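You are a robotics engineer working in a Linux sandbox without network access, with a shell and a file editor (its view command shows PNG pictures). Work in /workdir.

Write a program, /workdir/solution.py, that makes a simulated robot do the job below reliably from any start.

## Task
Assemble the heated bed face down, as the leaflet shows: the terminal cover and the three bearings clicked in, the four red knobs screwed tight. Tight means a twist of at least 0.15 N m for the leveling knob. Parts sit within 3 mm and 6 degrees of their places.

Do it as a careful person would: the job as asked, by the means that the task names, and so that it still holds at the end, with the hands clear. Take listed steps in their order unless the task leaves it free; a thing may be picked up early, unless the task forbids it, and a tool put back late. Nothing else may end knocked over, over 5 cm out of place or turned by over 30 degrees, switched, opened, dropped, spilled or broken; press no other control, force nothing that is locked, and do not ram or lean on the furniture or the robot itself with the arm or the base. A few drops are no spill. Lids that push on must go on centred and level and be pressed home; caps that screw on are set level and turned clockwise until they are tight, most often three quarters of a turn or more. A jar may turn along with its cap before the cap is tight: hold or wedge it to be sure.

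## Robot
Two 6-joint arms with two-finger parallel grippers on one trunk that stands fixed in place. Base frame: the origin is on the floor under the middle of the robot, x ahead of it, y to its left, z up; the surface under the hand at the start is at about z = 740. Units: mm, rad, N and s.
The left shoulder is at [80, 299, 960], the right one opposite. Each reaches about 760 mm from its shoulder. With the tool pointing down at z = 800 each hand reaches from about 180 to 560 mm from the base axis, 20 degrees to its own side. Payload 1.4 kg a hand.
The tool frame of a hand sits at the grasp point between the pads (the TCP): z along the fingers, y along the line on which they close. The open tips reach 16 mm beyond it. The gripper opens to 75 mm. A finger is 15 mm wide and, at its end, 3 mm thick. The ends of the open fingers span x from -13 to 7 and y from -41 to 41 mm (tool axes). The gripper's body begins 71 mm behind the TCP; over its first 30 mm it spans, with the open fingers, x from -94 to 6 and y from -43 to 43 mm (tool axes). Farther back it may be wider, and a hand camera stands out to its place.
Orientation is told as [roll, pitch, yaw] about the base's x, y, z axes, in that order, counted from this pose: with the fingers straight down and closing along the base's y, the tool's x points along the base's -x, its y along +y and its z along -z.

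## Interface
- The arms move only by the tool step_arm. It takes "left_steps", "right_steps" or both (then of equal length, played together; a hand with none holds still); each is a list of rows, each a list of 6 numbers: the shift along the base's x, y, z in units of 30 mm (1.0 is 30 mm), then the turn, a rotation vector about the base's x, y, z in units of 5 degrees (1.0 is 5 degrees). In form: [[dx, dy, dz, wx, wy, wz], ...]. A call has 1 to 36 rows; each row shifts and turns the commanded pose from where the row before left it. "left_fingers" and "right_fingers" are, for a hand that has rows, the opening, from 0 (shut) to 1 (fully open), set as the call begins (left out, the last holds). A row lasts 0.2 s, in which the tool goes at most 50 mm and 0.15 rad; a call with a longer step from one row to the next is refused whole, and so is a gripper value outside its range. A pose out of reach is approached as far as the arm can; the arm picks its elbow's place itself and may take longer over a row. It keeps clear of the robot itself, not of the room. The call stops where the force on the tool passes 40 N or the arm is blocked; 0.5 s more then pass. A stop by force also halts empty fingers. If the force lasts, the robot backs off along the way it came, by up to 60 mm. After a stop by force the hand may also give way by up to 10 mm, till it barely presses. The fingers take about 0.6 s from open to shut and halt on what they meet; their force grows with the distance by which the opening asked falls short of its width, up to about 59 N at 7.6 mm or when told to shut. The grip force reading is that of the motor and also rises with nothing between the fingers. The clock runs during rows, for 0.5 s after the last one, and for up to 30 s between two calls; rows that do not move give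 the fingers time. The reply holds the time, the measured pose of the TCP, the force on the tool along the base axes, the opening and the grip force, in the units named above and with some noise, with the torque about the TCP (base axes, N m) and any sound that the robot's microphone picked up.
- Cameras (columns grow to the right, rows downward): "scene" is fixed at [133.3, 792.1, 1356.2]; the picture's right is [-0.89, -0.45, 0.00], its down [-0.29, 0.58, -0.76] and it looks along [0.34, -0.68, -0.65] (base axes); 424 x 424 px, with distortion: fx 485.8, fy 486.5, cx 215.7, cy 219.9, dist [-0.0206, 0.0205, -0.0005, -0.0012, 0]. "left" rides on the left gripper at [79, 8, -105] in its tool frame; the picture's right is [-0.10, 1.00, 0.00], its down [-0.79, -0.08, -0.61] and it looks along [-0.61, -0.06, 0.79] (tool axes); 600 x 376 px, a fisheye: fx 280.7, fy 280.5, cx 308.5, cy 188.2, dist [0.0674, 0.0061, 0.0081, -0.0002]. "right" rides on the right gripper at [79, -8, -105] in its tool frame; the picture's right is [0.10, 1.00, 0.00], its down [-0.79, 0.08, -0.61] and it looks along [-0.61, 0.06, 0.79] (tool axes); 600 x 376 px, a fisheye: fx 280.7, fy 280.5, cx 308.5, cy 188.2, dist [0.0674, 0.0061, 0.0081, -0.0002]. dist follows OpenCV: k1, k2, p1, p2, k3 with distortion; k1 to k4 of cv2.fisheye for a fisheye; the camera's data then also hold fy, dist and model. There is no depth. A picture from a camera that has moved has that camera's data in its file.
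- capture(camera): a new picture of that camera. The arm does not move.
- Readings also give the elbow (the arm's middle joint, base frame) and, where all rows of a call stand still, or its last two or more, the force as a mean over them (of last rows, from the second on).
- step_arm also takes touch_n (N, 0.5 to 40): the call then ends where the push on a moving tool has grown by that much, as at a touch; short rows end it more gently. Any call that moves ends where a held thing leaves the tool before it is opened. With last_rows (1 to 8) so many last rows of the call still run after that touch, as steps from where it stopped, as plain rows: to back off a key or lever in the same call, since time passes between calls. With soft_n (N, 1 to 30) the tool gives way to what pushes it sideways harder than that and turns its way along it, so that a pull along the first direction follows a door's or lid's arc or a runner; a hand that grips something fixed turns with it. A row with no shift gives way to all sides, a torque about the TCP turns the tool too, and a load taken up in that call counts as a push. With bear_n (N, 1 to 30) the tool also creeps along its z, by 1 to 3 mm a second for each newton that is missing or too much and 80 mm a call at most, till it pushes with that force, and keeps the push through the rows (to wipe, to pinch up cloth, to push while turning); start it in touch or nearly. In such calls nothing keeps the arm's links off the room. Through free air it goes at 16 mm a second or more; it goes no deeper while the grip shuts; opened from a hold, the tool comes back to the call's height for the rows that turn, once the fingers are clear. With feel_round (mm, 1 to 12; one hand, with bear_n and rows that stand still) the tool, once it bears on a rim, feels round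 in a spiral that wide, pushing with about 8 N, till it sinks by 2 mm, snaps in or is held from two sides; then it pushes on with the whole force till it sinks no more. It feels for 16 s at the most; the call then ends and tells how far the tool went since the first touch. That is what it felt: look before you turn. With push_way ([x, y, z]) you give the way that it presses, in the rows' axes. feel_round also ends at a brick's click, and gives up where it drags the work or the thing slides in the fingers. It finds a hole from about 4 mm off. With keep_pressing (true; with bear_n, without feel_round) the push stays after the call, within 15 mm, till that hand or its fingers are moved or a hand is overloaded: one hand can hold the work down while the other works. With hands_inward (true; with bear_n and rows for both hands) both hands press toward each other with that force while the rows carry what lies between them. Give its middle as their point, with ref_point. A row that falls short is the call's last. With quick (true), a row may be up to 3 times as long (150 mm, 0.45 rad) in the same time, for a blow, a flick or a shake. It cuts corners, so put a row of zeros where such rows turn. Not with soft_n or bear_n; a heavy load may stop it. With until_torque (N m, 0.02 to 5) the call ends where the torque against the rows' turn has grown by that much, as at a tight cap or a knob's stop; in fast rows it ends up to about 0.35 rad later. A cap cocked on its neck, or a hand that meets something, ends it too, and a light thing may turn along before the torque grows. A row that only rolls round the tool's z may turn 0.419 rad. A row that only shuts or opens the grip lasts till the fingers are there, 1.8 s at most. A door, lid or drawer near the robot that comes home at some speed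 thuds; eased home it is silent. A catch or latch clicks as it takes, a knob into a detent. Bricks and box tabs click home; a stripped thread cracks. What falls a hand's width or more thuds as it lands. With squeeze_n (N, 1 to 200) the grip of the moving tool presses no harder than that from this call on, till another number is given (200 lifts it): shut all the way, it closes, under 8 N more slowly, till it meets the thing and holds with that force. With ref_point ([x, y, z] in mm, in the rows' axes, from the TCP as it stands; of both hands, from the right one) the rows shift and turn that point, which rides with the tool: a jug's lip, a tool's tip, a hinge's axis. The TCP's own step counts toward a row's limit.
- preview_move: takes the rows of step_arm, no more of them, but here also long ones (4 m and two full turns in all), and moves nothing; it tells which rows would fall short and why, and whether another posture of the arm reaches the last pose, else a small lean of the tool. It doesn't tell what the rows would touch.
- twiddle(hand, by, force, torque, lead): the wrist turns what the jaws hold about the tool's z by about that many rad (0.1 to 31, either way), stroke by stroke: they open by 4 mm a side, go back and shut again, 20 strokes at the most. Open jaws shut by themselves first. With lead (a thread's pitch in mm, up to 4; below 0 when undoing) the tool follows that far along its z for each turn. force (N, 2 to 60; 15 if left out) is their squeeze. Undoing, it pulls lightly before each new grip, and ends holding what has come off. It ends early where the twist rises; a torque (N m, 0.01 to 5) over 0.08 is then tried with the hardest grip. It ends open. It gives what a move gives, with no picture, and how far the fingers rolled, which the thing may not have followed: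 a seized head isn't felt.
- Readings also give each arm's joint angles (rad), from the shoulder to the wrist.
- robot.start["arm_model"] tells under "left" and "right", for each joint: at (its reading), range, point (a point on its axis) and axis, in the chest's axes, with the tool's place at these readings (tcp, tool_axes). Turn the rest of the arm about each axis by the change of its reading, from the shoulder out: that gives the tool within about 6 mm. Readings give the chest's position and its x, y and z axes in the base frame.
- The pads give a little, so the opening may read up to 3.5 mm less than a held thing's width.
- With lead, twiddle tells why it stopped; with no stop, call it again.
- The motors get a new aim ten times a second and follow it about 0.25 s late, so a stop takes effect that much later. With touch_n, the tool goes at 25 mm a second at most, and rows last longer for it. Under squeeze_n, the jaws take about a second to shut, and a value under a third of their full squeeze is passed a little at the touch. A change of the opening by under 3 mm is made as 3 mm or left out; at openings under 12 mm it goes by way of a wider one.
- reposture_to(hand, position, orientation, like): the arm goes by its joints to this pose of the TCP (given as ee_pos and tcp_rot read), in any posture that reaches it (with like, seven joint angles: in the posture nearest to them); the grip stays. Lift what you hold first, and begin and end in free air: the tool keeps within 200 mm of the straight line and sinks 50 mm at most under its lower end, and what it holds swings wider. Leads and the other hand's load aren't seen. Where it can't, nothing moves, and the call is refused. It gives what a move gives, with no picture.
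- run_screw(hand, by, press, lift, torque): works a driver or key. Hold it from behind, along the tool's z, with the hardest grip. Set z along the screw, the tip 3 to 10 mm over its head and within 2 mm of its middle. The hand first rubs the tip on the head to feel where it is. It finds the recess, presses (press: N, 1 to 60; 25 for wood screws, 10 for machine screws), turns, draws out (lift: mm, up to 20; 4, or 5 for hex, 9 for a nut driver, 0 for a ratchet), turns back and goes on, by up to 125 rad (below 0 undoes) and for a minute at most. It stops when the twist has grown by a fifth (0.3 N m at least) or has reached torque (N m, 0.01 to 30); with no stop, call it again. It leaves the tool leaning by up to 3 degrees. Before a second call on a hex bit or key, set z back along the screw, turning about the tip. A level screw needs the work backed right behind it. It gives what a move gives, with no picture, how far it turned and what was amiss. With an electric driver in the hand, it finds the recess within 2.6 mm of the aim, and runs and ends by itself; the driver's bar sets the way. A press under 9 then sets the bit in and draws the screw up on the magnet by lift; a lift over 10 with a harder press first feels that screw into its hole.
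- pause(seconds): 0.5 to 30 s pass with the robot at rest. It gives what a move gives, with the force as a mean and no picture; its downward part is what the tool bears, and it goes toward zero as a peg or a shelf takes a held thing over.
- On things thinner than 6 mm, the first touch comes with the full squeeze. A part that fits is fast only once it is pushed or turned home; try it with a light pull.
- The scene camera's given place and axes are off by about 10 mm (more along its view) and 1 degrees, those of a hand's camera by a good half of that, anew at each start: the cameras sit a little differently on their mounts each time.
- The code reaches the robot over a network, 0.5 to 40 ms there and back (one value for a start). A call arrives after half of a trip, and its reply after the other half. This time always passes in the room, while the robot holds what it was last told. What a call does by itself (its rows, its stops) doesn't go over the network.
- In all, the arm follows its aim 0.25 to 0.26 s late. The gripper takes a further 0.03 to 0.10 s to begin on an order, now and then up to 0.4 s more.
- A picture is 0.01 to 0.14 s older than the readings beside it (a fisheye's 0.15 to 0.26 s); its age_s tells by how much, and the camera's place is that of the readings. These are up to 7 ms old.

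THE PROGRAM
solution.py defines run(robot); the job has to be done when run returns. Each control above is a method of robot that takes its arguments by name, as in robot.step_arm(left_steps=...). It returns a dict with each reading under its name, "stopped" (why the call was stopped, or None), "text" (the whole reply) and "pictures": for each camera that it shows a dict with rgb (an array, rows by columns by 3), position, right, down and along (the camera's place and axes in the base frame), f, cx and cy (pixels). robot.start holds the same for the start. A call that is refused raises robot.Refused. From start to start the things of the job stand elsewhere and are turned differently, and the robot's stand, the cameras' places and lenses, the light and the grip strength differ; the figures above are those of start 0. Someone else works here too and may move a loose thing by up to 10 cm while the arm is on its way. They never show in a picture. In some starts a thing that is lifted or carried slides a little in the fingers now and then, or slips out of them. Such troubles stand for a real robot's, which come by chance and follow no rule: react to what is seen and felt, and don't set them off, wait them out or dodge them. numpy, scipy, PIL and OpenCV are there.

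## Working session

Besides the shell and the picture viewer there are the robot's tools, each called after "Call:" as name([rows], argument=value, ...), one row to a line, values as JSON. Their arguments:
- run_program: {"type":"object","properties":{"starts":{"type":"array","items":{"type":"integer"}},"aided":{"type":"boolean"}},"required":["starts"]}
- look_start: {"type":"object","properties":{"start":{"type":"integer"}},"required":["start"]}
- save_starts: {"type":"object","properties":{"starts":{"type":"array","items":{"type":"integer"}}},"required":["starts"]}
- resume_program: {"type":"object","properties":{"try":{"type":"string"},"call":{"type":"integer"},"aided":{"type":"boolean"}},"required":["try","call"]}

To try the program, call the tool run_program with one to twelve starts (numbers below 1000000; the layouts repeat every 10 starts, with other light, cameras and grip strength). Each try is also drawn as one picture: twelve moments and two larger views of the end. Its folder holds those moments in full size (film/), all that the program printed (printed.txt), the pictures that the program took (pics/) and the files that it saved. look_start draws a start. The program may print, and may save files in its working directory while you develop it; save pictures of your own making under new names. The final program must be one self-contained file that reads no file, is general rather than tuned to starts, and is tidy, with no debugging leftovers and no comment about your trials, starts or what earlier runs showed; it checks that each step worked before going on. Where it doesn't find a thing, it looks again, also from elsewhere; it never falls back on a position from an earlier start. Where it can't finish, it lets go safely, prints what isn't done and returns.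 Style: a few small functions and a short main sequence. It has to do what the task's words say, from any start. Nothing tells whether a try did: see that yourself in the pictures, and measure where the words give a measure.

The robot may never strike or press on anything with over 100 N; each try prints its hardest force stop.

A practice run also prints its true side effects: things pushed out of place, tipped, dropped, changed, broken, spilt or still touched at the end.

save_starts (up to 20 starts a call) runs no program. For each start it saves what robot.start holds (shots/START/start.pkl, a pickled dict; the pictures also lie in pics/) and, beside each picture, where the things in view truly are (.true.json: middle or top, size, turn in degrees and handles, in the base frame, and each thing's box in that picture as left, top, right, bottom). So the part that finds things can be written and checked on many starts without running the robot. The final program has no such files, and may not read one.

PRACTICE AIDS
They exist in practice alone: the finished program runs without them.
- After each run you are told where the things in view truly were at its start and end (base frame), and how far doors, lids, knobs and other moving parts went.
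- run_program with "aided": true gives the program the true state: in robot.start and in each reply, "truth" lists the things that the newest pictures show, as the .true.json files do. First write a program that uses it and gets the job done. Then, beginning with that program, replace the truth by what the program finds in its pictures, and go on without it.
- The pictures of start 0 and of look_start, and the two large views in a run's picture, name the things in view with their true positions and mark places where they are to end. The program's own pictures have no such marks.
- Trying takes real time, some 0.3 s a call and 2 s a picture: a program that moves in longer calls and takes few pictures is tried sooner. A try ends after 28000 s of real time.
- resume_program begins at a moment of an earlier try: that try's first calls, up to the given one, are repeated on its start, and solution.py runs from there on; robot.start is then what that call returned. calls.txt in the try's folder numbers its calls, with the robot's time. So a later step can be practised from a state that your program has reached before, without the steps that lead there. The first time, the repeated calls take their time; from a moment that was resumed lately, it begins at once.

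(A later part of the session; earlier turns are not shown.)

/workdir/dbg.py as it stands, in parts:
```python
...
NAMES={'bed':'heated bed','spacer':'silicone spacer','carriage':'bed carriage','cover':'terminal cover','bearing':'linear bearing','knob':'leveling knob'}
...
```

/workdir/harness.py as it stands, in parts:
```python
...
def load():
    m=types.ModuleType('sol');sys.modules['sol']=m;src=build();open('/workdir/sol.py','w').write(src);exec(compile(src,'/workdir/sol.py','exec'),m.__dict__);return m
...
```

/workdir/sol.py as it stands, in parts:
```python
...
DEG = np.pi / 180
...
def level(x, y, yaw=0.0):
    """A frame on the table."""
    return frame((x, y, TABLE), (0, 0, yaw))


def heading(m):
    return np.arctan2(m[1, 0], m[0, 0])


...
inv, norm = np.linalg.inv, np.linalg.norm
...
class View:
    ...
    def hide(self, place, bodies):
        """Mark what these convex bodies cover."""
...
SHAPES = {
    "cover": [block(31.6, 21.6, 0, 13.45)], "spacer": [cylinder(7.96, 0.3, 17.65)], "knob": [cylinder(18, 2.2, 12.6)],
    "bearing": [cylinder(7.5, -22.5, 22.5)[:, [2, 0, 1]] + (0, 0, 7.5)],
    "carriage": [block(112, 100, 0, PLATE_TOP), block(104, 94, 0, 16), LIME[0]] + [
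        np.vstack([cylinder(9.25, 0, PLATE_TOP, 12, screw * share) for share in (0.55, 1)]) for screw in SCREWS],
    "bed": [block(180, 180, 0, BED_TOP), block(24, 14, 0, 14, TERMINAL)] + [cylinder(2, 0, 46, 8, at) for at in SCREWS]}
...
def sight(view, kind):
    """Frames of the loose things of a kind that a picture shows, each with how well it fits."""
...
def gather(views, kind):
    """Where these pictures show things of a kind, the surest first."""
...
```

Call:
run_program(starts=[30,31,32,33,34,35,36,37,38,39], aided=true)

```text
start 30: the program ran to its end; ended at 178 s after 110 calls; force stops 0; side effects: none; picture: runs/049_start30/film.png
truly, at the start (base frame, mm): heated bed middle [470.0, 100.0, 763.0], turned -90.0 degrees; silicone spacer middle [638.0, 140.0, 749.0], turned -167.0 degrees; silicone spacer middle [310.0, 474.0, 749.0], turned 56.0 degrees; silicone spacer middle [471.0, 228.0, 749.0], turned -121.0 degrees; silicone spacer middle [309.0, 434.0, 749.0], turned 115.0 degrees; bed carriage middle [441.0, -232.0, 752.0], turned -83.0 degrees; terminal cover middle [523.0, 428.0, 747.0], turned 69.0 degrees; linear bearing middle [402.0, 329.0, 747.0], turned -77.0 degrees; linear bearing middle [315.0, 232.0, 747.0], turned -21.0 degrees; linear bearing middle [602.0, 303.0, 747.0], turned -72.0 degrees; leveling knob middle [331.0, 20.0, 746.0], turned 42.0 degrees; leveling knob middle [534.0, -90.0, 746.0], turned 155.0 degrees; leveling knob middle [459.0, -67.0, 746.0], turned 168.0 degrees; leveling knob middle [296.0, -202.0, 746.0], turned -168.0 degrees; bearing rest middle [505.0, 310.0, 748.0], turned -90.0 degrees
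truly, at the end (base frame, mm): heated bed middle [470.0, 100.0, 763.0], turned -90.0 degrees; silicone spacer middle [638.0, 140.0, 749.0], turned -167.0 degrees; silicone spacer middle [310.0, 474.0, 749.0], turned 56.0 degrees; silicone spacer middle [471.0, 228.0, 749.0], turned -121.0 degrees; silicone spacer middle [309.0, 434.0, 749.0], turned 115.0 degrees; bed carriage middle [441.0, -232.0, 752.0], turned -83.0 degrees; terminal cover middle [523.0, 428.0, 747.0], turned 69.0 degrees; linear bearing middle [402.0, 329.0, 747.0], turned -77.0 degrees; linear bearing middle [315.0, 232.0, 747.0], turned -21.0 degrees; linear bearing middle [602.0, 303.0, 747.0], turned -72.0 degrees; leveling knob middle [331.0, 20.0, 746.0], turned 42.0 degrees; leveling knob middle [534.0, -90.0, 746.0], turned 155.0 degrees; leveling knob middle [459.0, -67.0, 746.0], turned 168.0 degrees; leveling knob middle [296.0, -202.0, 746.0], turned -168.0 degrees; bearing rest middle [505.0, 310.0, 748.0], turned -90.0 degrees

start 31: the program ran to its end; ended at 185 s after 110 calls; force stops 0; side effects: none; picture: runs/049_start31/film.png
truly, at the start (base frame, mm): heated bed middle [540.0, -9.0, 763.0], turned 77.0 degrees; silicone spacer middle [607.0, 400.0, 749.0], turned -14.0 degrees; silicone spacer middle [358.0, -14.0, 749.0], turned 17.0 degrees; silicone spacer middle [600.0, 344.0, 749.0], turned 135.0 degrees; silicone spacer middle [573.0, 306.0, 749.0], turned 19.0 degrees; bed carriage middle [579.0, -224.0, 752.0], turned -90.0 degrees; terminal cover middle [395.0, 58.0, 747.0], turned 84.0 degrees; linear bearing middle [374.0, 162.0, 747.0], turned -106.0 degrees; linear bearing middle [445.0, 144.0, 747.0], turned -135.0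 degrees; linear bearing middle [369.0, 236.0, 747.0], turned -62.0 degrees; leveling knob middle [345.0, -361.0, 746.0], turned -176.0 degrees; leveling knob middle [601.0, -388.0, 746.0], turned 51.0 degrees; leveling knob middle [409.0, -329.0, 746.0], turned 164.0 degrees; leveling knob middle [419.0, -441.0, 746.0], turned -25.0 degrees; bearing rest middle [555.0, 210.0, 748.0], turned -90.0 degrees
truly, at the end (base frame, mm): heated bed middle [540.0, -9.0, 763.0], turned 77.0 degrees; silicone spacer middle [607.0, 400.0, 749.0], turned -14.0 degrees; silicone spacer middle [358.0, -14.0, 749.0], turned 17.0 degrees; silicone spacer middle [600.0, 344.0, 749.0], turned 135.0 degrees; silicone spacer middle [573.0, 306.0, 749.0], turned 19.0 degrees; bed carriage middle [579.0, -224.0, 752.0], turned -90.0 degrees; terminal cover middle [395.0, 58.0, 747.0], turned 84.0 degrees; linear bearing middle [374.0, 162.0, 747.0], turned -106.0 degrees; linear bearing middle [445.0, 144.0, 747.0], turned -135.0 degrees; linear bearing middle [369.0, 236.0, 747.0], turned -62.0 degrees; leveling knob middle [345.0, -361.0, 746.0], turned -176.0 degrees; leveling knob middle [601.0, -388.0, 746.0], turned 51.0 degrees; leveling knob middle [409.0, -329.0, 746.0], turned 164.0 degrees; leveling knob middle [419.0, -441.0, 746.0], turned -25.0 degrees; bearing rest middle [555.0, 210.0, 748.0], turned -90.0 degrees

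start 32: the program ran to its end; ended at 187 s after 110 calls; force stops 0; side effects: none; picture: runs/049_start32/film.png
truly, at the start (base frame, mm): heated bed middle [491.0, -29.0, 763.0], turned 98.0 degrees; silicone spacer middle [372.0, 509.0, 749.0], turned -85.0 degrees; silicone spacer middle [299.0, 209.0, 749.0], turned -88.0 degrees; silicone spacer middle [359.0, 83.0, 749.0], turned -148.0 degrees; silicone spacer middle [307.0, 264.0, 749.0], turned -77.0 degrees; bed carriage middle [529.0, -297.0, 752.0], turned 86.0 degrees; terminal cover middle [707.0, 310.0, 747.0], turned -122.0 degrees; linear bearing middle [442.0, 404.0, 747.0], turned -148.0 degrees; linear bearing middle [396.0, 146.0, 747.0], turned 75.0 degrees; linear bearing middle [563.0, 153.0, 747.0], turned -155.0 degrees; leveling knob middle [352.0, -35.0, 746.0], turned 91.0 degrees; leveling knob middle [421.0, -466.0, 746.0], turned -44.0 degrees; leveling knob middle [332.0, -407.0, 746.0], turned -25.0 degrees; leveling knob middle [371.0, -304.0, 746.0], turned -35.0 degrees; bearing rest middle [505.0, 260.0, 748.0], turned -90.0 degrees
truly, at the end (base frame, mm): heated bed middle [491.0, -29.0, 763.0], turned 98.0 degrees; silicone spacer middle [372.0, 509.0, 749.0], turned -85.0 degrees; silicone spacer middle [299.0, 209.0, 749.0], turned -88.0 degrees; silicone spacer middle [359.0, 83.0, 749.0], turned -148.0 degrees; silicone spacer middle [307.0, 264.0, 749.0], turned -77.0 degrees; bed carriage middle [529.0, -297.0, 752.0], turned 86.0 degrees; terminal cover middle [707.0, 310.0, 747.0], turned -122.0 degrees; linear bearing middle [442.0, 404.0, 747.0], turned -148.0 degrees; linear bearing middle [396.0, 146.0, 747.0], turned 75.0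 degrees; linear bearing middle [563.0, 153.0, 747.0], turned -155.0 degrees; leveling knob middle [352.0, -35.0, 746.0], turned 91.0 degrees; leveling knob middle [421.0, -466.0, 746.0], turned -44.0 degrees; leveling knob middle [332.0, -407.0, 746.0], turned -25.0 degrees; leveling knob middle [371.0, -304.0, 746.0], turned -35.0 degrees; bearing rest middle [505.0, 260.0, 748.0], turned -90.0 degrees

start 33: the program ran to its end; ended at 183 s after 110 calls; force stops 0; side effects: none; picture: runs/049_start33/film.png
truly, at the start (base frame, mm): heated bed middle [572.0, -37.0, 763.0], turned -82.0 degrees; silicone spacer middle [421.0, 130.0, 749.0], turned -67.0 degrees; silicone spacer middle [467.0, 146.0, 749.0], turned -139.0 degrees; silicone spacer middle [414.0, 12.0, 749.0], turned 19.0 degrees; silicone spacer middle [432.0, -44.0, 749.0], turned -24.0 degrees; bed carriage middle [579.0, -269.0, 752.0], turned 77.0 degrees; terminal cover middle [421.0, -97.0, 747.0], turned -122.0 degrees; linear bearing middle [722.0, 110.0, 747.0], turned -3.0 degrees; linear bearing middle [536.0, 235.0, 747.0], turned 32.0 degrees; linear bearing middle [699.0, -14.0, 747.0], turned 98.0 degrees; leveling knob middle [574.0, -452.0, 746.0], turned -16.0 degrees; leveling knob middle [473.0, -416.0, 746.0], turned 126.0 degrees; leveling knob middle [493.0, -496.0, 746.0], turned -53.0 degrees; leveling knob middle [424.0, -329.0, 746.0], turned 91.0 degrees; bearing rest middle [605.0, 160.0, 748.0], turned -90.0 degrees
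truly, at the end (base frame, mm): heated bed middle [572.0, -37.0, 763.0], turned -82.0 degrees; silicone spacer middle [421.0, 130.0, 749.0], turned -67.0 degrees; silicone spacer middle [467.0, 146.0, 749.0], turned -139.0 degrees; silicone spacer middle [414.0, 12.0, 749.0], turned 19.0 degrees; silicone spacer middle [432.0, -44.0, 749.0], turned -24.0 degrees; bed carriage middle [579.0, -269.0, 752.0], turned 77.0 degrees; terminal cover middle [421.0, -97.0, 747.0], turned -122.0 degrees; linear bearing middle [722.0, 110.0, 747.0], turned -3.0 degrees; linear bearing middle [536.0, 235.0, 747.0], turned 32.0 degrees; linear bearing middle [699.0, -14.0, 747.0], turned 98.0 degrees; leveling knob middle [574.0, -452.0, 746.0], turned -16.0 degrees; leveling knob middle [473.0, -416.0, 746.0], turned 126.0 degrees; leveling knob middle [493.0, -496.0, 746.0], turned -53.0 degrees; leveling knob middle [424.0, -329.0, 746.0], turned 91.0 degrees

start 34: the program ran to its end; ended at 184 s after 110 calls; force stops 0; side effects: none; picture: runs/049_start34/film.png
truly, at the start (base frame, mm): heated bed middle [545.0, -29.0, 763.0], turned -90.0 degrees; silicone spacer middle [411.0, 218.0, 749.0], turned 41.0 degrees; silicone spacer middle [463.0, 98.0, 749.0], turned 13.0 degrees; silicone spacer middle [493.0, 144.0, 749.0], turned -36.0 degrees; silicone spacer middle [425.0, 179.0, 749.0], turned 24.0 degrees; bed carriage middle [546.0, -289.0, 752.0], turned -111.0 degrees; terminal cover middle [372.0, 282.0, 747.0], turned -175.0 degrees; linear bearing middle [436.0, 325.0, 747.0], turned 43.0 degrees; linear bearing middle [652.0, 112.0, 747.0], turned -121.0 degrees; linear bearing middle [675.0, -65.0, 747.0], turned -78.0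 degrees; leveling knob middle [379.0, -347.0, 746.0], turned -132.0 degrees; leveling knob middle [381.0, -275.0, 746.0], turned -170.0 degrees; leveling knob middle [392.0, -66.0, 746.0], turned 36.0 degrees; leveling knob middle [390.0, -141.0, 746.0], turned 136.0 degrees; bearing rest middle [555.0, 210.0, 748.0], turned -90.0 degrees
truly, at the end (base frame, mm): heated bed middle [545.0, -29.0, 763.0], turned -90.0 degrees; silicone spacer middle [411.0, 218.0, 749.0], turned 41.0 degrees; silicone spacer middle [463.0, 98.0, 749.0], turned 13.0 degrees; silicone spacer middle [493.0, 144.0, 749.0], turned -36.0 degrees; silicone spacer middle [425.0, 179.0, 749.0], turned 24.0 degrees; bed carriage middle [546.0, -289.0, 752.0], turned -111.0 degrees; terminal cover middle [372.0, 282.0, 747.0], turned -175.0 degrees; linear bearing middle [436.0, 325.0, 747.0], turned 43.0 degrees; linear bearing middle [652.0, 112.0, 747.0], turned -121.0 degrees; leveling knob middle [379.0, -347.0, 746.0], turned -132.0 degrees; leveling knob middle [381.0, -275.0, 746.0], turned -170.0 degrees; leveling knob middle [392.0, -66.0, 746.0], turned 36.0 degrees; leveling knob middle [390.0, -141.0, 746.0], turned 136.0 degrees; bearing rest middle [555.0, 210.0, 748.0], turned -90.0 degrees

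start 35: the program ran to its end; ended at 180 s after 110 calls; force stops 0; side effects: none; picture: runs/049_start35/film.png
truly, at the start (base frame, mm): heated bed middle [487.0, 27.0, 763.0], turned -87.0 degrees; silicone spacer middle [634.0, 118.0, 749.0], turned -51.0 degrees; silicone spacer middle [568.0, 281.0, 749.0], turned 52.0 degrees; silicone spacer middle [481.0, 307.0, 749.0], turned -106.0 degrees; silicone spacer middle [648.0, 284.0, 749.0], turned 2.0 degrees; bed carriage middle [556.0, -353.0, 752.0], turned 92.0 degrees; terminal cover middle [427.0, 198.0, 747.0], turned -153.0 degrees; linear bearing middle [412.0, 311.0, 747.0], turned 4.0 degrees; linear bearing middle [675.0, -41.0, 747.0], turned -145.0 degrees; linear bearing middle [521.0, 352.0, 747.0], turned -25.0 degrees; leveling knob middle [359.0, -392.0, 746.0], turned 80.0 degrees; leveling knob middle [424.0, -507.0, 746.0], turned 31.0 degrees; leveling knob middle [547.0, -120.0, 746.0], turned -63.0 degrees; leveling knob middle [366.0, -302.0, 746.0], turned -163.0 degrees; bearing rest middle [555.0, 210.0, 748.0], turned -90.0 degrees
truly, at the end (base frame, mm): heated bed middle [487.0, 27.0, 763.0], turned -87.0 degrees; silicone spacer middle [634.0, 118.0, 749.0], turned -51.0 degrees; silicone spacer middle [568.0, 281.0, 749.0], turned 52.0 degrees; silicone spacer middle [481.0, 307.0, 749.0], turned -106.0 degrees; silicone spacer middle [648.0, 284.0, 749.0], turned 2.0 degrees; bed carriage middle [556.0, -353.0, 752.0], turned 92.0 degrees; terminal cover middle [427.0, 198.0, 747.0], turned -153.0 degrees; linear bearing middle [412.0, 311.0, 747.0], turned 4.0 degrees; linear bearing middle [675.0, -41.0, 747.0], turned -145.0 degrees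; linear bearing middle [521.0, 352.0, 747.0], turned -25.0 degrees; leveling knob middle [359.0, -392.0, 746.0], turned 80.0 degrees; leveling knob middle [424.0, -507.0, 746.0], turned 31.0 degrees; leveling knob middle [547.0, -120.0, 746.0], turned -63.0 degrees; leveling knob middle [366.0, -302.0, 746.0], turned -163.0 degrees; bearing rest middle [555.0, 210.0, 748.0], turned -90.0 degrees

start 36: the program ran to its end; ended at 182 s after 110 calls; force stops 0; side effects: none; picture: runs/049_start36/film.png
truly, at the start (base frame, mm): heated bed middle [470.0, 50.0, 763.0], turned -90.0 degrees; silicone spacer middle [641.0, 74.0, 749.0], turned -131.0 degrees; silicone spacer middle [665.0, 220.0, 749.0], turned -114.0 degrees; silicone spacer middle [309.0, 322.0, 749.0], turned 127.0 degrees; silicone spacer middle [436.0, 326.0, 749.0], turned 76.0 degrees; bed carriage middle [538.0, -144.0, 752.0], turned 2.0 degrees; terminal cover middle [312.0, 162.0, 747.0], turned -20.0 degrees; linear bearing middle [628.0, 156.0, 747.0], turned -142.0 degrees; linear bearing middle [379.0, 214.0, 747.0], turned 7.0 degrees; linear bearing middle [513.0, 404.0, 747.0], turned -2.0 degrees; leveling knob middle [312.0, 7.0, 746.0], turned -138.0 degrees; leveling knob middle [319.0, -106.0, 746.0], turned -41.0 degrees; leveling knob middle [401.0, -214.0, 746.0], turned 31.0 degrees; leveling knob middle [544.0, -339.0, 746.0], turned 66.0 degrees; bearing rest middle [505.0, 260.0, 748.0], turned -90.0 degrees
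truly, at the end (base frame, mm): heated bed middle [470.0, 50.0, 763.0], turned -90.0 degrees; silicone spacer middle [641.0, 74.0, 749.0], turned -131.0 degrees; silicone spacer middle [665.0, 220.0, 749.0], turned -114.0 degrees; silicone spacer middle [309.0, 322.0, 749.0], turned 127.0 degrees; silicone spacer middle [436.0, 326.0, 749.0], turned 76.0 degrees; bed carriage middle [538.0, -144.0, 752.0], turned 2.0 degrees; terminal cover middle [312.0, 162.0, 747.0], turned -20.0 degrees; linear bearing middle [628.0, 156.0, 747.0], turned -142.0 degrees; linear bearing middle [379.0, 214.0, 747.0], turned 7.0 degrees; linear bearing middle [513.0, 404.0, 747.0], turned -2.0 degrees; leveling knob middle [312.0, 7.0, 746.0], turned -138.0 degrees; leveling knob middle [319.0, -106.0, 746.0], turned -41.0 degrees; leveling knob middle [401.0, -214.0, 746.0], turned 31.0 degrees; leveling knob middle [544.0, -339.0, 746.0], turned 66.0 degrees; bearing rest middle [505.0, 260.0, 748.0], turned -90.0 degrees

start 37: the program ran to its end; ended at 185 s after 110 calls; force stops 0; side effects: none; picture: runs/049_start37/film.png
truly, at the start (base frame, mm): heated bed middle [443.0, -16.0, 763.0], turned 178.0 degrees; silicone spacer middle [437.0, 234.0, 749.0], turned -150.0 degrees; silicone spacer middle [500.0, 264.0, 749.0], turned 34.0 degrees; silicone spacer middle [388.0, 221.0, 749.0], turned -48.0 degrees; silicone spacer middle [366.0, 275.0, 749.0], turned 81.0 degrees; bed carriage middle [458.0, -311.0, 752.0], turned 93.0 degrees; terminal cover middle [376.0, 132.0, 747.0], turned 19.0 degrees; linear bearing middle [585.0, 59.0, 747.0], turned 95.0 degrees; linear bearing middle [629.0, 125.0, 747.0], turned -100.0 degrees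; linear bearing middle [637.0, 214.0, 747.0], turned -89.0 degrees; leveling knob middle [579.0, -35.0, 746.0], turned -91.0 degrees; leveling knob middle [292.0, -70.0, 746.0], turned -11.0 degrees; leveling knob middle [326.0, -226.0, 746.0], turned 143.0 degrees; leveling knob middle [368.0, -481.0, 746.0], turned -21.0 degrees; bearing rest middle [505.0, 160.0, 748.0], turned -90.0 degrees
truly, at the end (base frame, mm): heated bed middle [443.0, -16.0, 763.0], turned 178.0 degrees; silicone spacer middle [437.0, 234.0, 749.0], turned -150.0 degrees; silicone spacer middle [500.0, 264.0, 749.0], turned 34.0 degrees; silicone spacer middle [388.0, 221.0, 749.0], turned -48.0 degrees; silicone spacer middle [366.0, 275.0, 749.0], turned 81.0 degrees; bed carriage middle [458.0, -311.0, 752.0], turned 93.0 degrees; terminal cover middle [376.0, 132.0, 747.0], turned 19.0 degrees; linear bearing middle [585.0, 59.0, 747.0], turned 95.0 degrees; linear bearing middle [629.0, 125.0, 747.0], turned -100.0 degrees; linear bearing middle [637.0, 214.0, 747.0], turned -89.0 degrees; leveling knob middle [579.0, -35.0, 746.0], turned -91.0 degrees; leveling knob middle [292.0, -70.0, 746.0], turned -11.0 degrees; leveling knob middle [326.0, -226.0, 746.0], turned 143.0 degrees; leveling knob middle [368.0, -481.0, 746.0], turned -21.0 degrees; bearing rest middle [505.0, 160.0, 748.0], turned -90.0 degrees

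start 38: the program ran to its end; ended at 179 s after 110 calls; force stops 0; side effects: none; picture: runs/049_start38/film.png
truly, at the start (base frame, mm): heated bed middle [568.0, -71.0, 763.0], turned 18.0 degrees; silicone spacer middle [414.0, -269.0, 749.0], turned -28.0 degrees; silicone spacer middle [399.0, 18.0, 749.0], turned -81.0 degrees; silicone spacer middle [666.0, 153.0, 749.0], turned -147.0 degrees; silicone spacer middle [556.0, 262.0, 749.0], turned -85.0 degrees; bed carriage middle [574.0, -303.0, 752.0], turned 96.0 degrees; terminal cover middle [423.0, 248.0, 747.0], turned 98.0 degrees; linear bearing middle [416.0, 125.0, 747.0], turned -31.0 degrees; linear bearing middle [527.0, 311.0, 747.0], turned 128.0 degrees; linear bearing middle [668.0, 92.0, 747.0], turned -110.0 degrees; leveling knob middle [402.0, -211.0, 746.0], turned 20.0 degrees; leveling knob middle [390.0, -323.0, 746.0], turned 11.0 degrees; leveling knob middle [432.0, -537.0, 746.0], turned 6.0 degrees; leveling knob middle [372.0, -392.0, 746.0], turned 129.0 degrees
truly, at the end (base frame, mm): heated bed middle [568.0, -71.0, 763.0], turned 18.0 degrees; silicone spacer middle [414.0, -269.0, 749.0], turned -28.0 degrees; silicone spacer middle [399.0, 18.0, 749.0], turned -81.0 degrees; silicone spacer middle [666.0, 153.0, 749.0], turned -147.0 degrees; silicone spacer middle [556.0, 262.0, 749.0], turned -85.0 degrees; bed carriage middle [574.0, -303.0, 752.0], turned 96.0 degrees; terminal cover middle [423.0, 248.0, 747.0], turned 98.0 degrees; linear bearing middle [416.0, 125.0, 747.0], turned -31.0 degrees; linear bearing middle [527.0, 311.0, 747.0], turned 128.0 degrees; linear bearing middle [668.0, 92.0, 747.0], turned -110.0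 degrees; leveling knob middle [402.0, -211.0, 746.0], turned 20.0 degrees; leveling knob middle [390.0, -323.0, 746.0], turned 11.0 degrees; leveling knob middle [432.0, -537.0, 746.0], turned 6.0 degrees; leveling knob middle [372.0, -392.0, 746.0], turned 129.0 degrees; bearing rest middle [555.0, 160.0, 748.0], turned -90.0 degrees

start 39: the program ran to its end; ended at 190 s after 110 calls; force stops 0; side effects: none; picture: runs/049_start39/film.png
truly, at the start (base frame, mm): heated bed middle [489.0, -45.0, 763.0], turned 101.0 degrees; silicone spacer middle [541.0, 341.0, 749.0], turned -160.0 degrees; silicone spacer middle [298.0, -14.0, 749.0], turned -160.0 degrees; silicone spacer middle [405.0, 257.0, 749.0], turned 162.0 degrees; silicone spacer middle [448.0, 284.0, 749.0], turned 44.0 degrees; bed carriage middle [508.0, -361.0, 752.0], turned 7.0 degrees; terminal cover middle [453.0, 240.0, 747.0], turned 81.0 degrees; linear bearing middle [330.0, 158.0, 747.0], turned -127.0 degrees; linear bearing middle [591.0, 153.0, 747.0], turned -68.0 degrees; linear bearing middle [409.0, 110.0, 747.0], turned -60.0 degrees; leveling knob middle [320.0, 44.0, 746.0], turned -151.0 degrees; leveling knob middle [388.0, -219.0, 746.0], turned -5.0 degrees; leveling knob middle [304.0, -124.0, 746.0], turned 59.0 degrees; leveling knob middle [452.0, -541.0, 746.0], turned 22.0 degrees; bearing rest middle [505.0, 160.0, 748.0], turned -90.0 degrees
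truly, at the end (base frame, mm): heated bed middle [489.0, -45.0, 763.0], turned 101.0 degrees; silicone spacer middle [541.0, 341.0, 749.0], turned -160.0 degrees; silicone spacer middle [298.0, -14.0, 749.0], turned -160.0 degrees; silicone spacer middle [405.0, 257.0, 749.0], turned 162.0 degrees; silicone spacer middle [448.0, 284.0, 749.0], turned 44.0 degrees; bed carriage middle [508.0, -361.0, 752.0], turned 7.0 degrees; terminal cover middle [453.0, 240.0, 747.0], turned 81.0 degrees; linear bearing middle [330.0, 158.0, 747.0], turned -127.0 degrees; linear bearing middle [591.0, 153.0, 747.0], turned -68.0 degrees; linear bearing middle [409.0, 110.0, 747.0], turned -60.0 degrees; leveling knob middle [320.0, 44.0, 746.0], turned -151.0 degrees; leveling knob middle [388.0, -219.0, 746.0], turned -5.0 degrees; leveling knob middle [304.0, -124.0, 746.0], turned 59.0 degrees; leveling knob middle [452.0, -541.0, 746.0], turned 22.0 degrees; bearing rest middle [505.0, 160.0, 748.0], turned -90.0 degrees
```

```bash
cd /workdir; for s in 30 31 32 33 34 35 36 37 38 39; do cut -c1-130 runs/049_start$s/o.txt | grep -v '^$' | cut -d']' -f1 | tr '\n' ' '; echo; done; cat > t32.py <<'E'
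import harness,pickle,time,sys,json,glob
S=harness.load()
from sol import *
from dbg import *
def truths(s):
    T={}
    for k in (s%10,s%10+10):
      for f in glob.glob(f'shots/{k}/pics/*.true.json'):
        for t in json.load(open(f))['things']: T[(t['name'],round(t['centre'][0]/4),round(t['centre'][1]/4))]=t
    out=[]
    for t in T.values():
        if not any(u['name']==t['name'] and abs(np.array(u['centre'])-t['centre']).max()<4 for u in out): out.append(t)
    return out
if __name__=='__main__':
  for s in map(int,sys.argv[1:]):
    A,bed,V,_,_=pickle.load(open(f'runs/049_start{s}/state.pkl','rb'));TR=truths(s)
    tb=[t for t in TR if t['name']=='heated bed'][0];X=bed@inv(level(*tb['centre'][:2],tb['yaw']*DEG))
    t0=time.time();out=[]
    for v in V: v.hide(bed,SHAPES['bed'][:1])
    for kind in('cover','spacer','carriage','bearing','knob'):
        G=gather(V,kind);T=[X@level(*t['centre'][:2],t['yaw']*DEG) for t in TR if t['name']==NAMES[kind]]
        seen=[p for v in V for p,_ in sight(v,kind)];r=[]
        for g in G:
            t=min(T,key=lambda t:norm(t[:2,3]-g[:2,3]));d=norm(t[:2,3]-g[:2,3]);y=(heading(g)-heading(t))/DEG
            y=(y+90)%180-90 if kind!='carriage' else (y+180)%360-180
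            n=sum(norm(p[:2,3]-g[:2,3])<18 for p in seen)
            r.append('%.0f'%d+('/%.0f'%y if kind not in('spacer','knob') else '')+'(%d)'%n)
        out.append(kind[:3]+' '+' '.join(r)+(' MISSING' if len(G)<len(T) else ''))
    print(s,' | '.join(out),'%.0fs'%((time.time()-t0)/2))
E
(python3 t32.py 30 31 32 33 34 > /tmp/a.txt & python3 t32.py 35 36 37 38 39 > /tmp/b.txt; wait); cat /tmp/a.txt /tmp/b.txt
```

```text
14 [1.47 0.86 1.46 2.3  2.63 1.35 14 [1.15 1.66 1.7  8.8  3.8  5.04 calls 84 102.00541138648987 calls 110 128.37322092056274 
14 [ 2.76  0.71  2.32 10.65  6.86  2.96 14 [ 1.41  1.93  1.91 10.44  5.56  5.67 calls 84 103.65652513504028 calls 110 129.7866632938385 
13 [2.92 2.82 4.49 6.17 3.63 2.65 14 [ 0.91  1.02  1.04  8.43 12.06  6.02 calls 84 102.32175779342651 calls 110 127.85998106002808 
14 [0.91 0.71 1.12 8.16 5.83 3.26 14 [ 1.78  1.29  0.99  9.49 10.83  5.06 calls 84 105.15064358711243 calls 110 131.54182076454163 
14 [1.97 1.11 1.84 5.47 7.95 2.98 14 [2.25 1.29 1.78 9.29 9.94 6.36 calls 84 103.62167048454285 calls 110 129.64695239067078 
13 [0.88 0.67 1.44 5.58 8.71 2.12 14 [1.01 1.18 1.75 4.63 8.01 4.35 calls 84 100.675852060318 calls 110 126.62806677818298 
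14 [1.29 1.19 1.61 2.14 2.47 1.85 14 [1.36 1.55 1.61 8.43 6.67 4.21 calls 84 102.69013929367065 calls 110 129.54562067985535 
14 [1.02 1.59 1.62 4.37 6.7  2.65 14 [0.78 1.2  1.18 8.71 4.42 3.08 calls 84 102.18499302864075 calls 110 127.29794430732727 
14 [ 1.26  1.17  1.67 20.53 14.53  6.87 11 [ 2.52  1.58  4.03  4.24 12.07  3.79 calls 84 100.55164337158203 calls 110 126.47218918800354 
13 [2.86 2.15 3.31 8.17 5.77 4.45 14 [ 1.36  0.75  1.07  8.71 14.63  7.76 calls 84 103.06573247909546 calls 110 129.8278546333313 
30 cov 2/1(3) | spa 4(7) 2(6) 1(2) 1(2) | car 4/-0(14) | bea 0/0(5) 3/1(5) 5/1(5) | kno 3(7) 4(6) 5(5) 1(5) 5s
31 cov 2/-1(7) | spa 3(4) 5(3) 7(3) 6(3) | car 5/0(10) | bea 4/-0(5) 2/-0(6) 2/-1(5) 419/-3(1) | kno 1(4) 1(3) 4(2) 1(2) 4s
32 cov 3/1(4) | spa 2(5) 2(3) 2(3) 7(2) | car 1/0(5) | bea 3/-1(8) 1/-1(5) 2/-0(3) | kno 2(5) 2(3) 2(2) 3(2) 3s
33 cov 1/2(5) | spa 2(8) 2(7) 3(7) 3(6) | car 5/-0(6) | bea 4/1(6) 6/-0(5) 5/1(4) | kno 8(5) 10(4) 12(4) 11(3) 4s
34 cov 3/-0(4) | spa 1(7) 4(5) 2(5) 4(5) | car 0/0(6) | bea 6/-2(4) 6/1(4) 6/-1(4) | kno 2(6) 2(5) 1(5) 2(2) 4s
35 cov 2/-2(5) | spa 5(6) 6(6) 6(5) 5(4) | car 7/-0(5) | bea 3/-1(5) 3/1(4) 4/-1(2) 293/-67(1) | kno 3(5) 8(3) 9(3) 8(2) 4s
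36 cov 1/1(4) | spa 6(7) 5(6) 2(5) 1(3) | car 2/-0(12) | bea 4/1(9) 3/-1(5) 1/1(4) | kno 1(5) 1(4) 2(4) 2(3) 5s
37 cov 1/-2(5) | spa 0(5) 1(5) 1(5) 4(4) | car 2/-0(10) | bea 5/-1(7) 5/-0(7) 6/-2(6) | kno 1(5) 6(6) 2(3) 1(2) 5s
38 cov 9/2(5) | spa 2(6) 9(7) 9(6) 2(5) | car 5/-0(6) | bea 9/1(7) 3/-2(5) 8/-1(3) | kno 2(5) 2(4) 5(2) 5(2) 4s
39 cov 4/0(5) | spa 3(5) 4(5) 2(4) 4(2) | car 3/1(5) | bea 6/1(7) 2/-0(5) 2/-0(5) | kno 2(5) 0(4) 2(3) 5(2) 3s
```

```bash
cd /workdir; ls; cat p1_base.py
```

```text
__pycache__
crops.py
d_calib.py
dbg.py
dev.py
ex.py
harness.py
last.sh
lay.py
mont.py
old
p1_base.py
p2_vision.py
p3_things.py
p4_calib.py
pics
rig.py
runs
sh.py
shots
sol.py
solution.py
start0
t1.py
t10.py
t11.py
t12.py
t13.py
t14.py
t15.py
t16.py
t17.py
t18.py
t19.py
t2.py
t20.py
t21.py
t22.py
t23.py
t24.py
t25.py
t26.py
t27.py
t28.py
t29.py
t3.py
t30.py
t31.py
t32.py
t4.py
t5.py
t6.py
t7.py
t8.py
t9.py
v
vis.py
"""Assemble the heated bed face down, in the order of the leaflet.

Each arm is first calibrated against the bed with its hand camera. Every part is
then found by colour, measured by fitting its outline, and set by eye and feel.
Frames are 4x4 matrices in the base frame; lengths are in mm, angles in rad.
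"""
import itertools
from collections import namedtuple

import cv2
import numpy as np
from scipy.optimize import least_squares
from scipy.spatial import ConvexHull
from scipy.spatial.transform import Rotation

TABLE = 740.0
DEG = np.pi / 180


class Trouble(Exception):
    """A step did not work."""


# ---------------------------------------------------------------- frames

def frame(at=(0, 0, 0), turn=(0, 0, 0)):
    m = np.eye(4)
    m[:3, :3], m[:3, 3] = cv2.Rodrigues(np.array(turn, float))[0], at
    return m


def spin(axis, angle):
    return frame(turn=np.eye(3)[axis] * angle)


def lifted(m, height):
    return frame((0, 0, height)) @ m


def apply(m, points):
    return np.asarray(points, float) @ m[:3, :3].T + m[:3, 3]


def gap(a, b):
    """Shift and turn, in base axes, that lead from frame a to frame b."""
    return np.r_[b[:3, 3] - a[:3, 3], Rotation.from_matrix(b[:3, :3] @ a[:3, :3].T).as_rotvec()]


def moved(m, step):
    return frame(m[:3, 3] + step[:3], step[3:]) @ frame(-m[:3, 3]) @ m


def level(x, y, yaw=0.0):
    """A frame on the table."""
    return frame((x, y, TABLE), (0, 0, yaw))


def heading(m):
    return np.arctan2(m[1, 0], m[0, 0])


def upright(m):
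    """The frame on the table below this one."""
    return level(*m[:2, 3], heading(m))


inv, norm = np.linalg.inv, np.linalg.norm
DOWN = spin(1, np.pi)


# ---------------------------------------------------------------- kinematics

LINKS = [(2, (0, 0, 0), 0), (1, (20, 0, 0), 0), (1, (0, 0, 264), -np.pi / 2),
         (1, (245, 0, 60), -np.pi / 2), (0, (0, 0, -74), 0), (2, (0, 0, 0), 0)]
FLANGE = frame((-44, 0, -166.3)) @ DOWN
LOWEST = np.array([-2.3, -1.4, 0.56, -1.41, -1.41, -1.94])
HIGHEST = np.array([2.3, 1.9, 2.9, 1.41, 1.41, 1.94])
FRICTION = np.array([6, 21, 15, 13, 11, 11]) * 1e-3      # lag of a moving joint
WRIST_LAG = np.array([0, 0, 0, 0.8, 0.6, 0.6])           # in rows
BREAKAWAY = np.array([11, 26, 20, 17, 14, 12]) * 1e-3    # a pulse moves a joint from here on,
RESPONSE = np.array([0.8, 1.3, 1.3, 0.9, 0.85, 0.85])   # by this share of the rest,
JERK = np.array([2.5, 4.5, 5, 2.5, 1.5, 1.5]) * 1e-3     # with this scatter
BACKLASH = np.array([1.1, 0, 0, 0.3, 0.3, 0.3]) * 1e-3
SAG = 1 + np.array([0, 7, 4, 1.5, -6.5, 0]) * 1e-3      # true angle for each radian read
LEAN = np.array([0, -0.0143])                          # of the trunk, about x and y


def chain(base, joints):
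    """Frames of the six joints and of the tool."""
    frames = [frame(base)]
    for (axis, offset, zero), angle in zip(LINKS, joints):
        frames.append(frames[-1] @ frame(offset, np.eye(3)[axis] * (angle + zero)))
    return frames[1:] + [frames[-1] @ FLANGE]


def jacobian(base, joints, point):
    frames = chain(base, joints)
    axes = np.array([m[:3, link[0]] for m, link in zip(frames, LINKS)])
    return np.vstack([np.cross(axes, [point - m[:3, 3] for m in frames[:6]]).T, axes.T])


def inverse(tools):
    """Joint angles for tool frames; the elbow stays straight where it is too far."""
    x, y, above, _ = np.moveaxis(tools @ inv(FLANGE), (-2, -1), (0, 1))
    swing = np.arctan2(y[3], x[3])
    ahead, aside = x * np.cos(swing) + y * np.sin(swing), y * np.cos(swing) - x * np.sin(swing)
    pitch, lean, roll = np.arctan2(ahead[2], above[2]), -np.arcsin(aside[2]), np.arctan2(aside[0], aside[1])
    out, up = ahead[3] - 20 + 74 * np.sin(pitch), above[3] + 74 * np.cos(pitch)
    upper, fore = 264, np.hypot(245, 60)
    bend = np.arccos(np.clip((out ** 2 + up ** 2 - upper ** 2 - fore ** 2) / (2 * upper * fore), -1, 1))
    shoulder = np.arctan2(out, up) - np.arctan2(fore * np.sin(bend), upper + fore * np.cos(bend))
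    elbow = bend + np.arctan2(60, 245)
    return np.stack([swing, shoulder, elbow, pitch + np.pi - shoulder - elbow, lean, roll], -1)


# ---------------------------------------------------------------- the arm

class Arm:
    """One arm, steered joint by joint so that friction can be allowed for."""

    def __init__(self, robot, name):
        self.robot, self.name, self.side = robot, name, 1 if name == "left" else -1
        self.base = np.array([60, 300.0 * self.side, 960])
        picture = robot.start["pictures"][name]
        axes = np.array([picture["right"], picture["down"], picture["along"]]).T
        given = frame(picture["position"], Rotation.from_matrix(axes).as_rotvec())
        self.mount = inv(self.read_tool(robot.start)) @ given
        self.errors = np.zeros(17)            # joint zeros, base shift and lean, camera shift and turn
        self.joints = self.aim = self.read_joints(robot.start)
        self.way, self.balance, self.snaps = np.zeros(6), np.float32(1), 0
        self.take(robot.start)

    def read_tool(self, reply):
        turn = Rotation.from_euler("xyz", reply[self.name + "_tcp_rot"]).as_rotvec()
        return frame(reply[self.name + "_ee_pos"], turn) @ DOWN

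    def read_joints(self, reply):
        q, tool = reply[self.name + "_joint angles"], self.read_tool(reply)
        joints = np.array([-self.side * q[0], q[1], q[3], q[4], self.side * (q[5] - np.pi / 2), self.side * q[6]])
        scale = np.array([4, 4, 4, 1500, 1500, 1500])
        jac = scale[:, None] * jacobian(self.base, joints, tool[:3, 3])
        miss = scale * gap(chain(self.base, joints)[-1], tool)
        return joints + np.linalg.solve(jac.T @ jac + np.eye(6) * 1500 ** 2, jac.T @ miss)

    def take(self, reply):
        joints = self.read_joints(reply)
        self.went, self.joints, self.reply = joints - self.joints, joints, reply
        self.way = np.clip(self.way + self.went / 0.004, -1, 1)
        self.width = reply[self.name + "_width"]
        self.snaps += "snap" in str(reply.get("heard"))
        return reply

    def stand(self, errors):
        return frame(self.base + errors[6:9], (*LEAN + errors[9:11], 0))

    def tool(self, joints=None, way=None, errors=None):
        """Where the tool truly is at these readings."""
        joints = self.joints if joints is None else joints
        way = self.way if way is None else way
        errors = self.errors if errors is None else errors
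        return self.stand(errors) @ chain((0, 0, 0), joints * SAG + errors[:6] - BACKLASH * way)[-1]

    def eye(self, errors=None):
        """The camera in the tool frame."""
        errors = self.errors if errors is None else errors
        return self.mount @ frame(errors[11:14], errors[14:])

    def solve(self, tool):
        return (inverse(inv(self.stand(self.errors)) @ tool) - self.errors[:6]) / SAG

    def strain(self, tools):
        """How awkward tool frames are for the arm; infinite out of reach or too near the trunk."""
        joints, ahead = self.solve(tools), tools[..., 0, :] @ np.array([(40, 0, -166, 1), (-44, 0, -70, 1)]).T
        within = ((joints > LOWEST) & (joints < HIGHEST)).all(-1) & (ahead > (205, 255)).all(-1)
        elbow, lean, roll = np.maximum(1.2 - joints[..., 2], 0), joints[..., 4], joints[..., 5]
        return np.where(within, (elbow / 0.35) ** 2 + (lean / 0.7) ** 2 + (roll / 1.6) ** 4, np.inf)

    def azimuth(self, point):
        return np.arctan2(point[1] - self.base[1], point[0] - self.base[0])

    def play(self, aims, opening=None, **options):
        """Send the motors through these joint angles, a row or more each; returns why they stopped, if they did."""
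        rows = []
        for aim in aims:
            for count in itertools.count(1):
                tools = [chain(self.base, joints)[-1] for joints in np.linspace(self.aim, aim, count + 1)]
                steps = np.array([gap(*pair) for pair in zip(tools, tools[1:])])
                if max(norm(steps[:, :3], axis=1).max() / 48, norm(steps[:, 3:], axis=1).max() / 0.145,
                       abs(aim - self.aim).max() / count / 0.25) < 1:
                    break
            rows += (steps / np.repeat([30, 5 * DEG], 3)).tolist()
            self.aim = aim
        if opening is not None:
            options[self.name + "_fingers"] = float(np.clip(opening / 75, 0, 1))
        before = self.joints
        for first in range(0, len(rows), 36):
            reply = self.take(self.robot.step_arm(**{self.name + "_steps": rows[first:first + 36]}, **options))
            if any("out of reach" in key for key in reply):
                self.rest()
                raise Trouble("the %s arm fell short of a pose" % self.name)
            if reply["stopped"]:
                self.rest()
                break
        self.went = self.joints - before
        return reply["stopped"]

    def rest(self):
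        """Tell the motors to stay where they are."""
        self.aim = self.joints
        try:
            self.take(self.robot.reposture_to(hand=self.name, position=self.reply[self.name + "_ee_pos"],
                                              orientation=self.reply[self.name + "_tcp_rot"]))
        except self.robot.Refused:
            pass

    def grip(self, opening):
        """Set the fingers and wait till they are there."""
        self.play([self.aim] * 5, opening)

    def relax(self):
        """Stop pressing."""
        self.play(np.linspace(self.aim, self.joints, 4)[1:])

    def follow(self, path, opening=None, **options):
        """Go through these joint angles, leading each joint by its friction and lag."""
        path = np.array([self.joints, *path, path[-1], path[-1]])
        ahead = np.diff(path, axis=0)
        going = abs(path - path[0]).max(0) > 0.002
        way, aims = np.zeros(6), []
        for k in range(len(ahead) - 1):
            way = np.where(going & (abs(ahead[k]) > 1e-4), np.sign(ahead[k]), way)
            aims.append(path[k + 1] + FRICTION * way + WRIST_LAG * ahead[k + 1])
        return self.play(aims + [aims[-1], path[-1]], opening, **options)

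    def learn(self, stopped):
        """After a move through free air, allow for the droop that it has left."""
        if stopped:
            raise Trouble(stopped)
        self.aim = self.aim - 0.3 * (abs(self.went) > 0.002) * np.clip(self.aim - self.joints, -0.03, 0.03)

    def nudge(self, step):
        """Shift joints a little by a short pulse, and leave them at rest."""
        goal = self.joints + step
        pulse = self.joints + np.sign(step) * BREAKAWAY + step / RESPONSE
        self.play([pulse, pulse, goal])
        self.aim = self.aim - 0.002 * np.sign(step) * (self.went * step < 0.3 * step ** 2)

    def line(self, tool, pace=15, opening=None, free=True):
        """Go straight to a tool frame, by about pace mm a row."""
        here = self.tool(way=0)
        step = gap(here, tool)
        count = int(max(norm(step[:3]), norm(step[3:]) * 300) / pace) + 1
        path = [self.solve(moved(here, step * k / count)) for k in range(1, count + 1)]
        stopped = self.follow(path, opening)
        if free:
            self.learn(stopped)

    def travel(self, tool, opening=None, height=85):
        """Go to a tool frame by the joints, with the grasp point at least this far over the table."""
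        here = self.tool(way=0)
        up, over = (lifted(m, max(TABLE + height - m[2, 3], 0)) for m in (here, tool))
        path = []
        for start, end, pace in ((here, up, 0.06), (up, over, 0.1), (over, tool, 0.06)):
            start, end = self.solve(start), self.solve(end)
            for joints in np.linspace(start, end, int(abs(end - start).max() / pace) + 2)[1:]:
                sag = min(self.tool(start)[2, 3], self.tool(end)[2, 3]) - self.tool(joints)[2, 3]
                path.append(self.solve(lifted(self.tool(joints, 0), sag)) if sag > 2 else joints)
        self.learn(self.follow(path, opening))

    def settle(self, tool, point=(0, 0, 0), within=0.5, lever=50, rise=1.0):
        """Creep to a tool frame, judged at a point of the tool, with as few joints as will do."""
        weight, goal = np.array([1, 1, rise, lever, lever, lever]), tool @ frame(point)
        for _ in range(12):
            here = self.tool() @ frame(point)
            miss = weight * gap(here, goal)
            if norm(miss) < within:
                break
            jac = weight[:, None] * jacobian(self.base, self.joints, here[:3, 3])
            step = fewest_joints(jac, miss)
            if not step.any():
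                break
            self.nudge(step + 0.5 * np.sign(step) * BACKLASH * (1 - np.sign(step) * self.way))
        return norm(weight * gap(self.tool() @ frame(point), goal))


def fewest_joints(jac, miss):
    """The joint step that leaves the least miss, given that each joint moved adds its scatter."""
    best, least = np.zeros(6), miss @ miss
    for use in map(np.array, itertools.product((False, True), repeat=6)):
        part = jac[:, use]
        step = np.linalg.solve(part.T @ part + np.eye(use.sum()) * 200, part.T @ miss)
        cost = norm(part @ step - miss) ** 2 + 0.4 * norm(part * JERK[use]) ** 2
        if cost < least:
            best, least = np.zeros(6), cost
            best[use] = step
    return best
```

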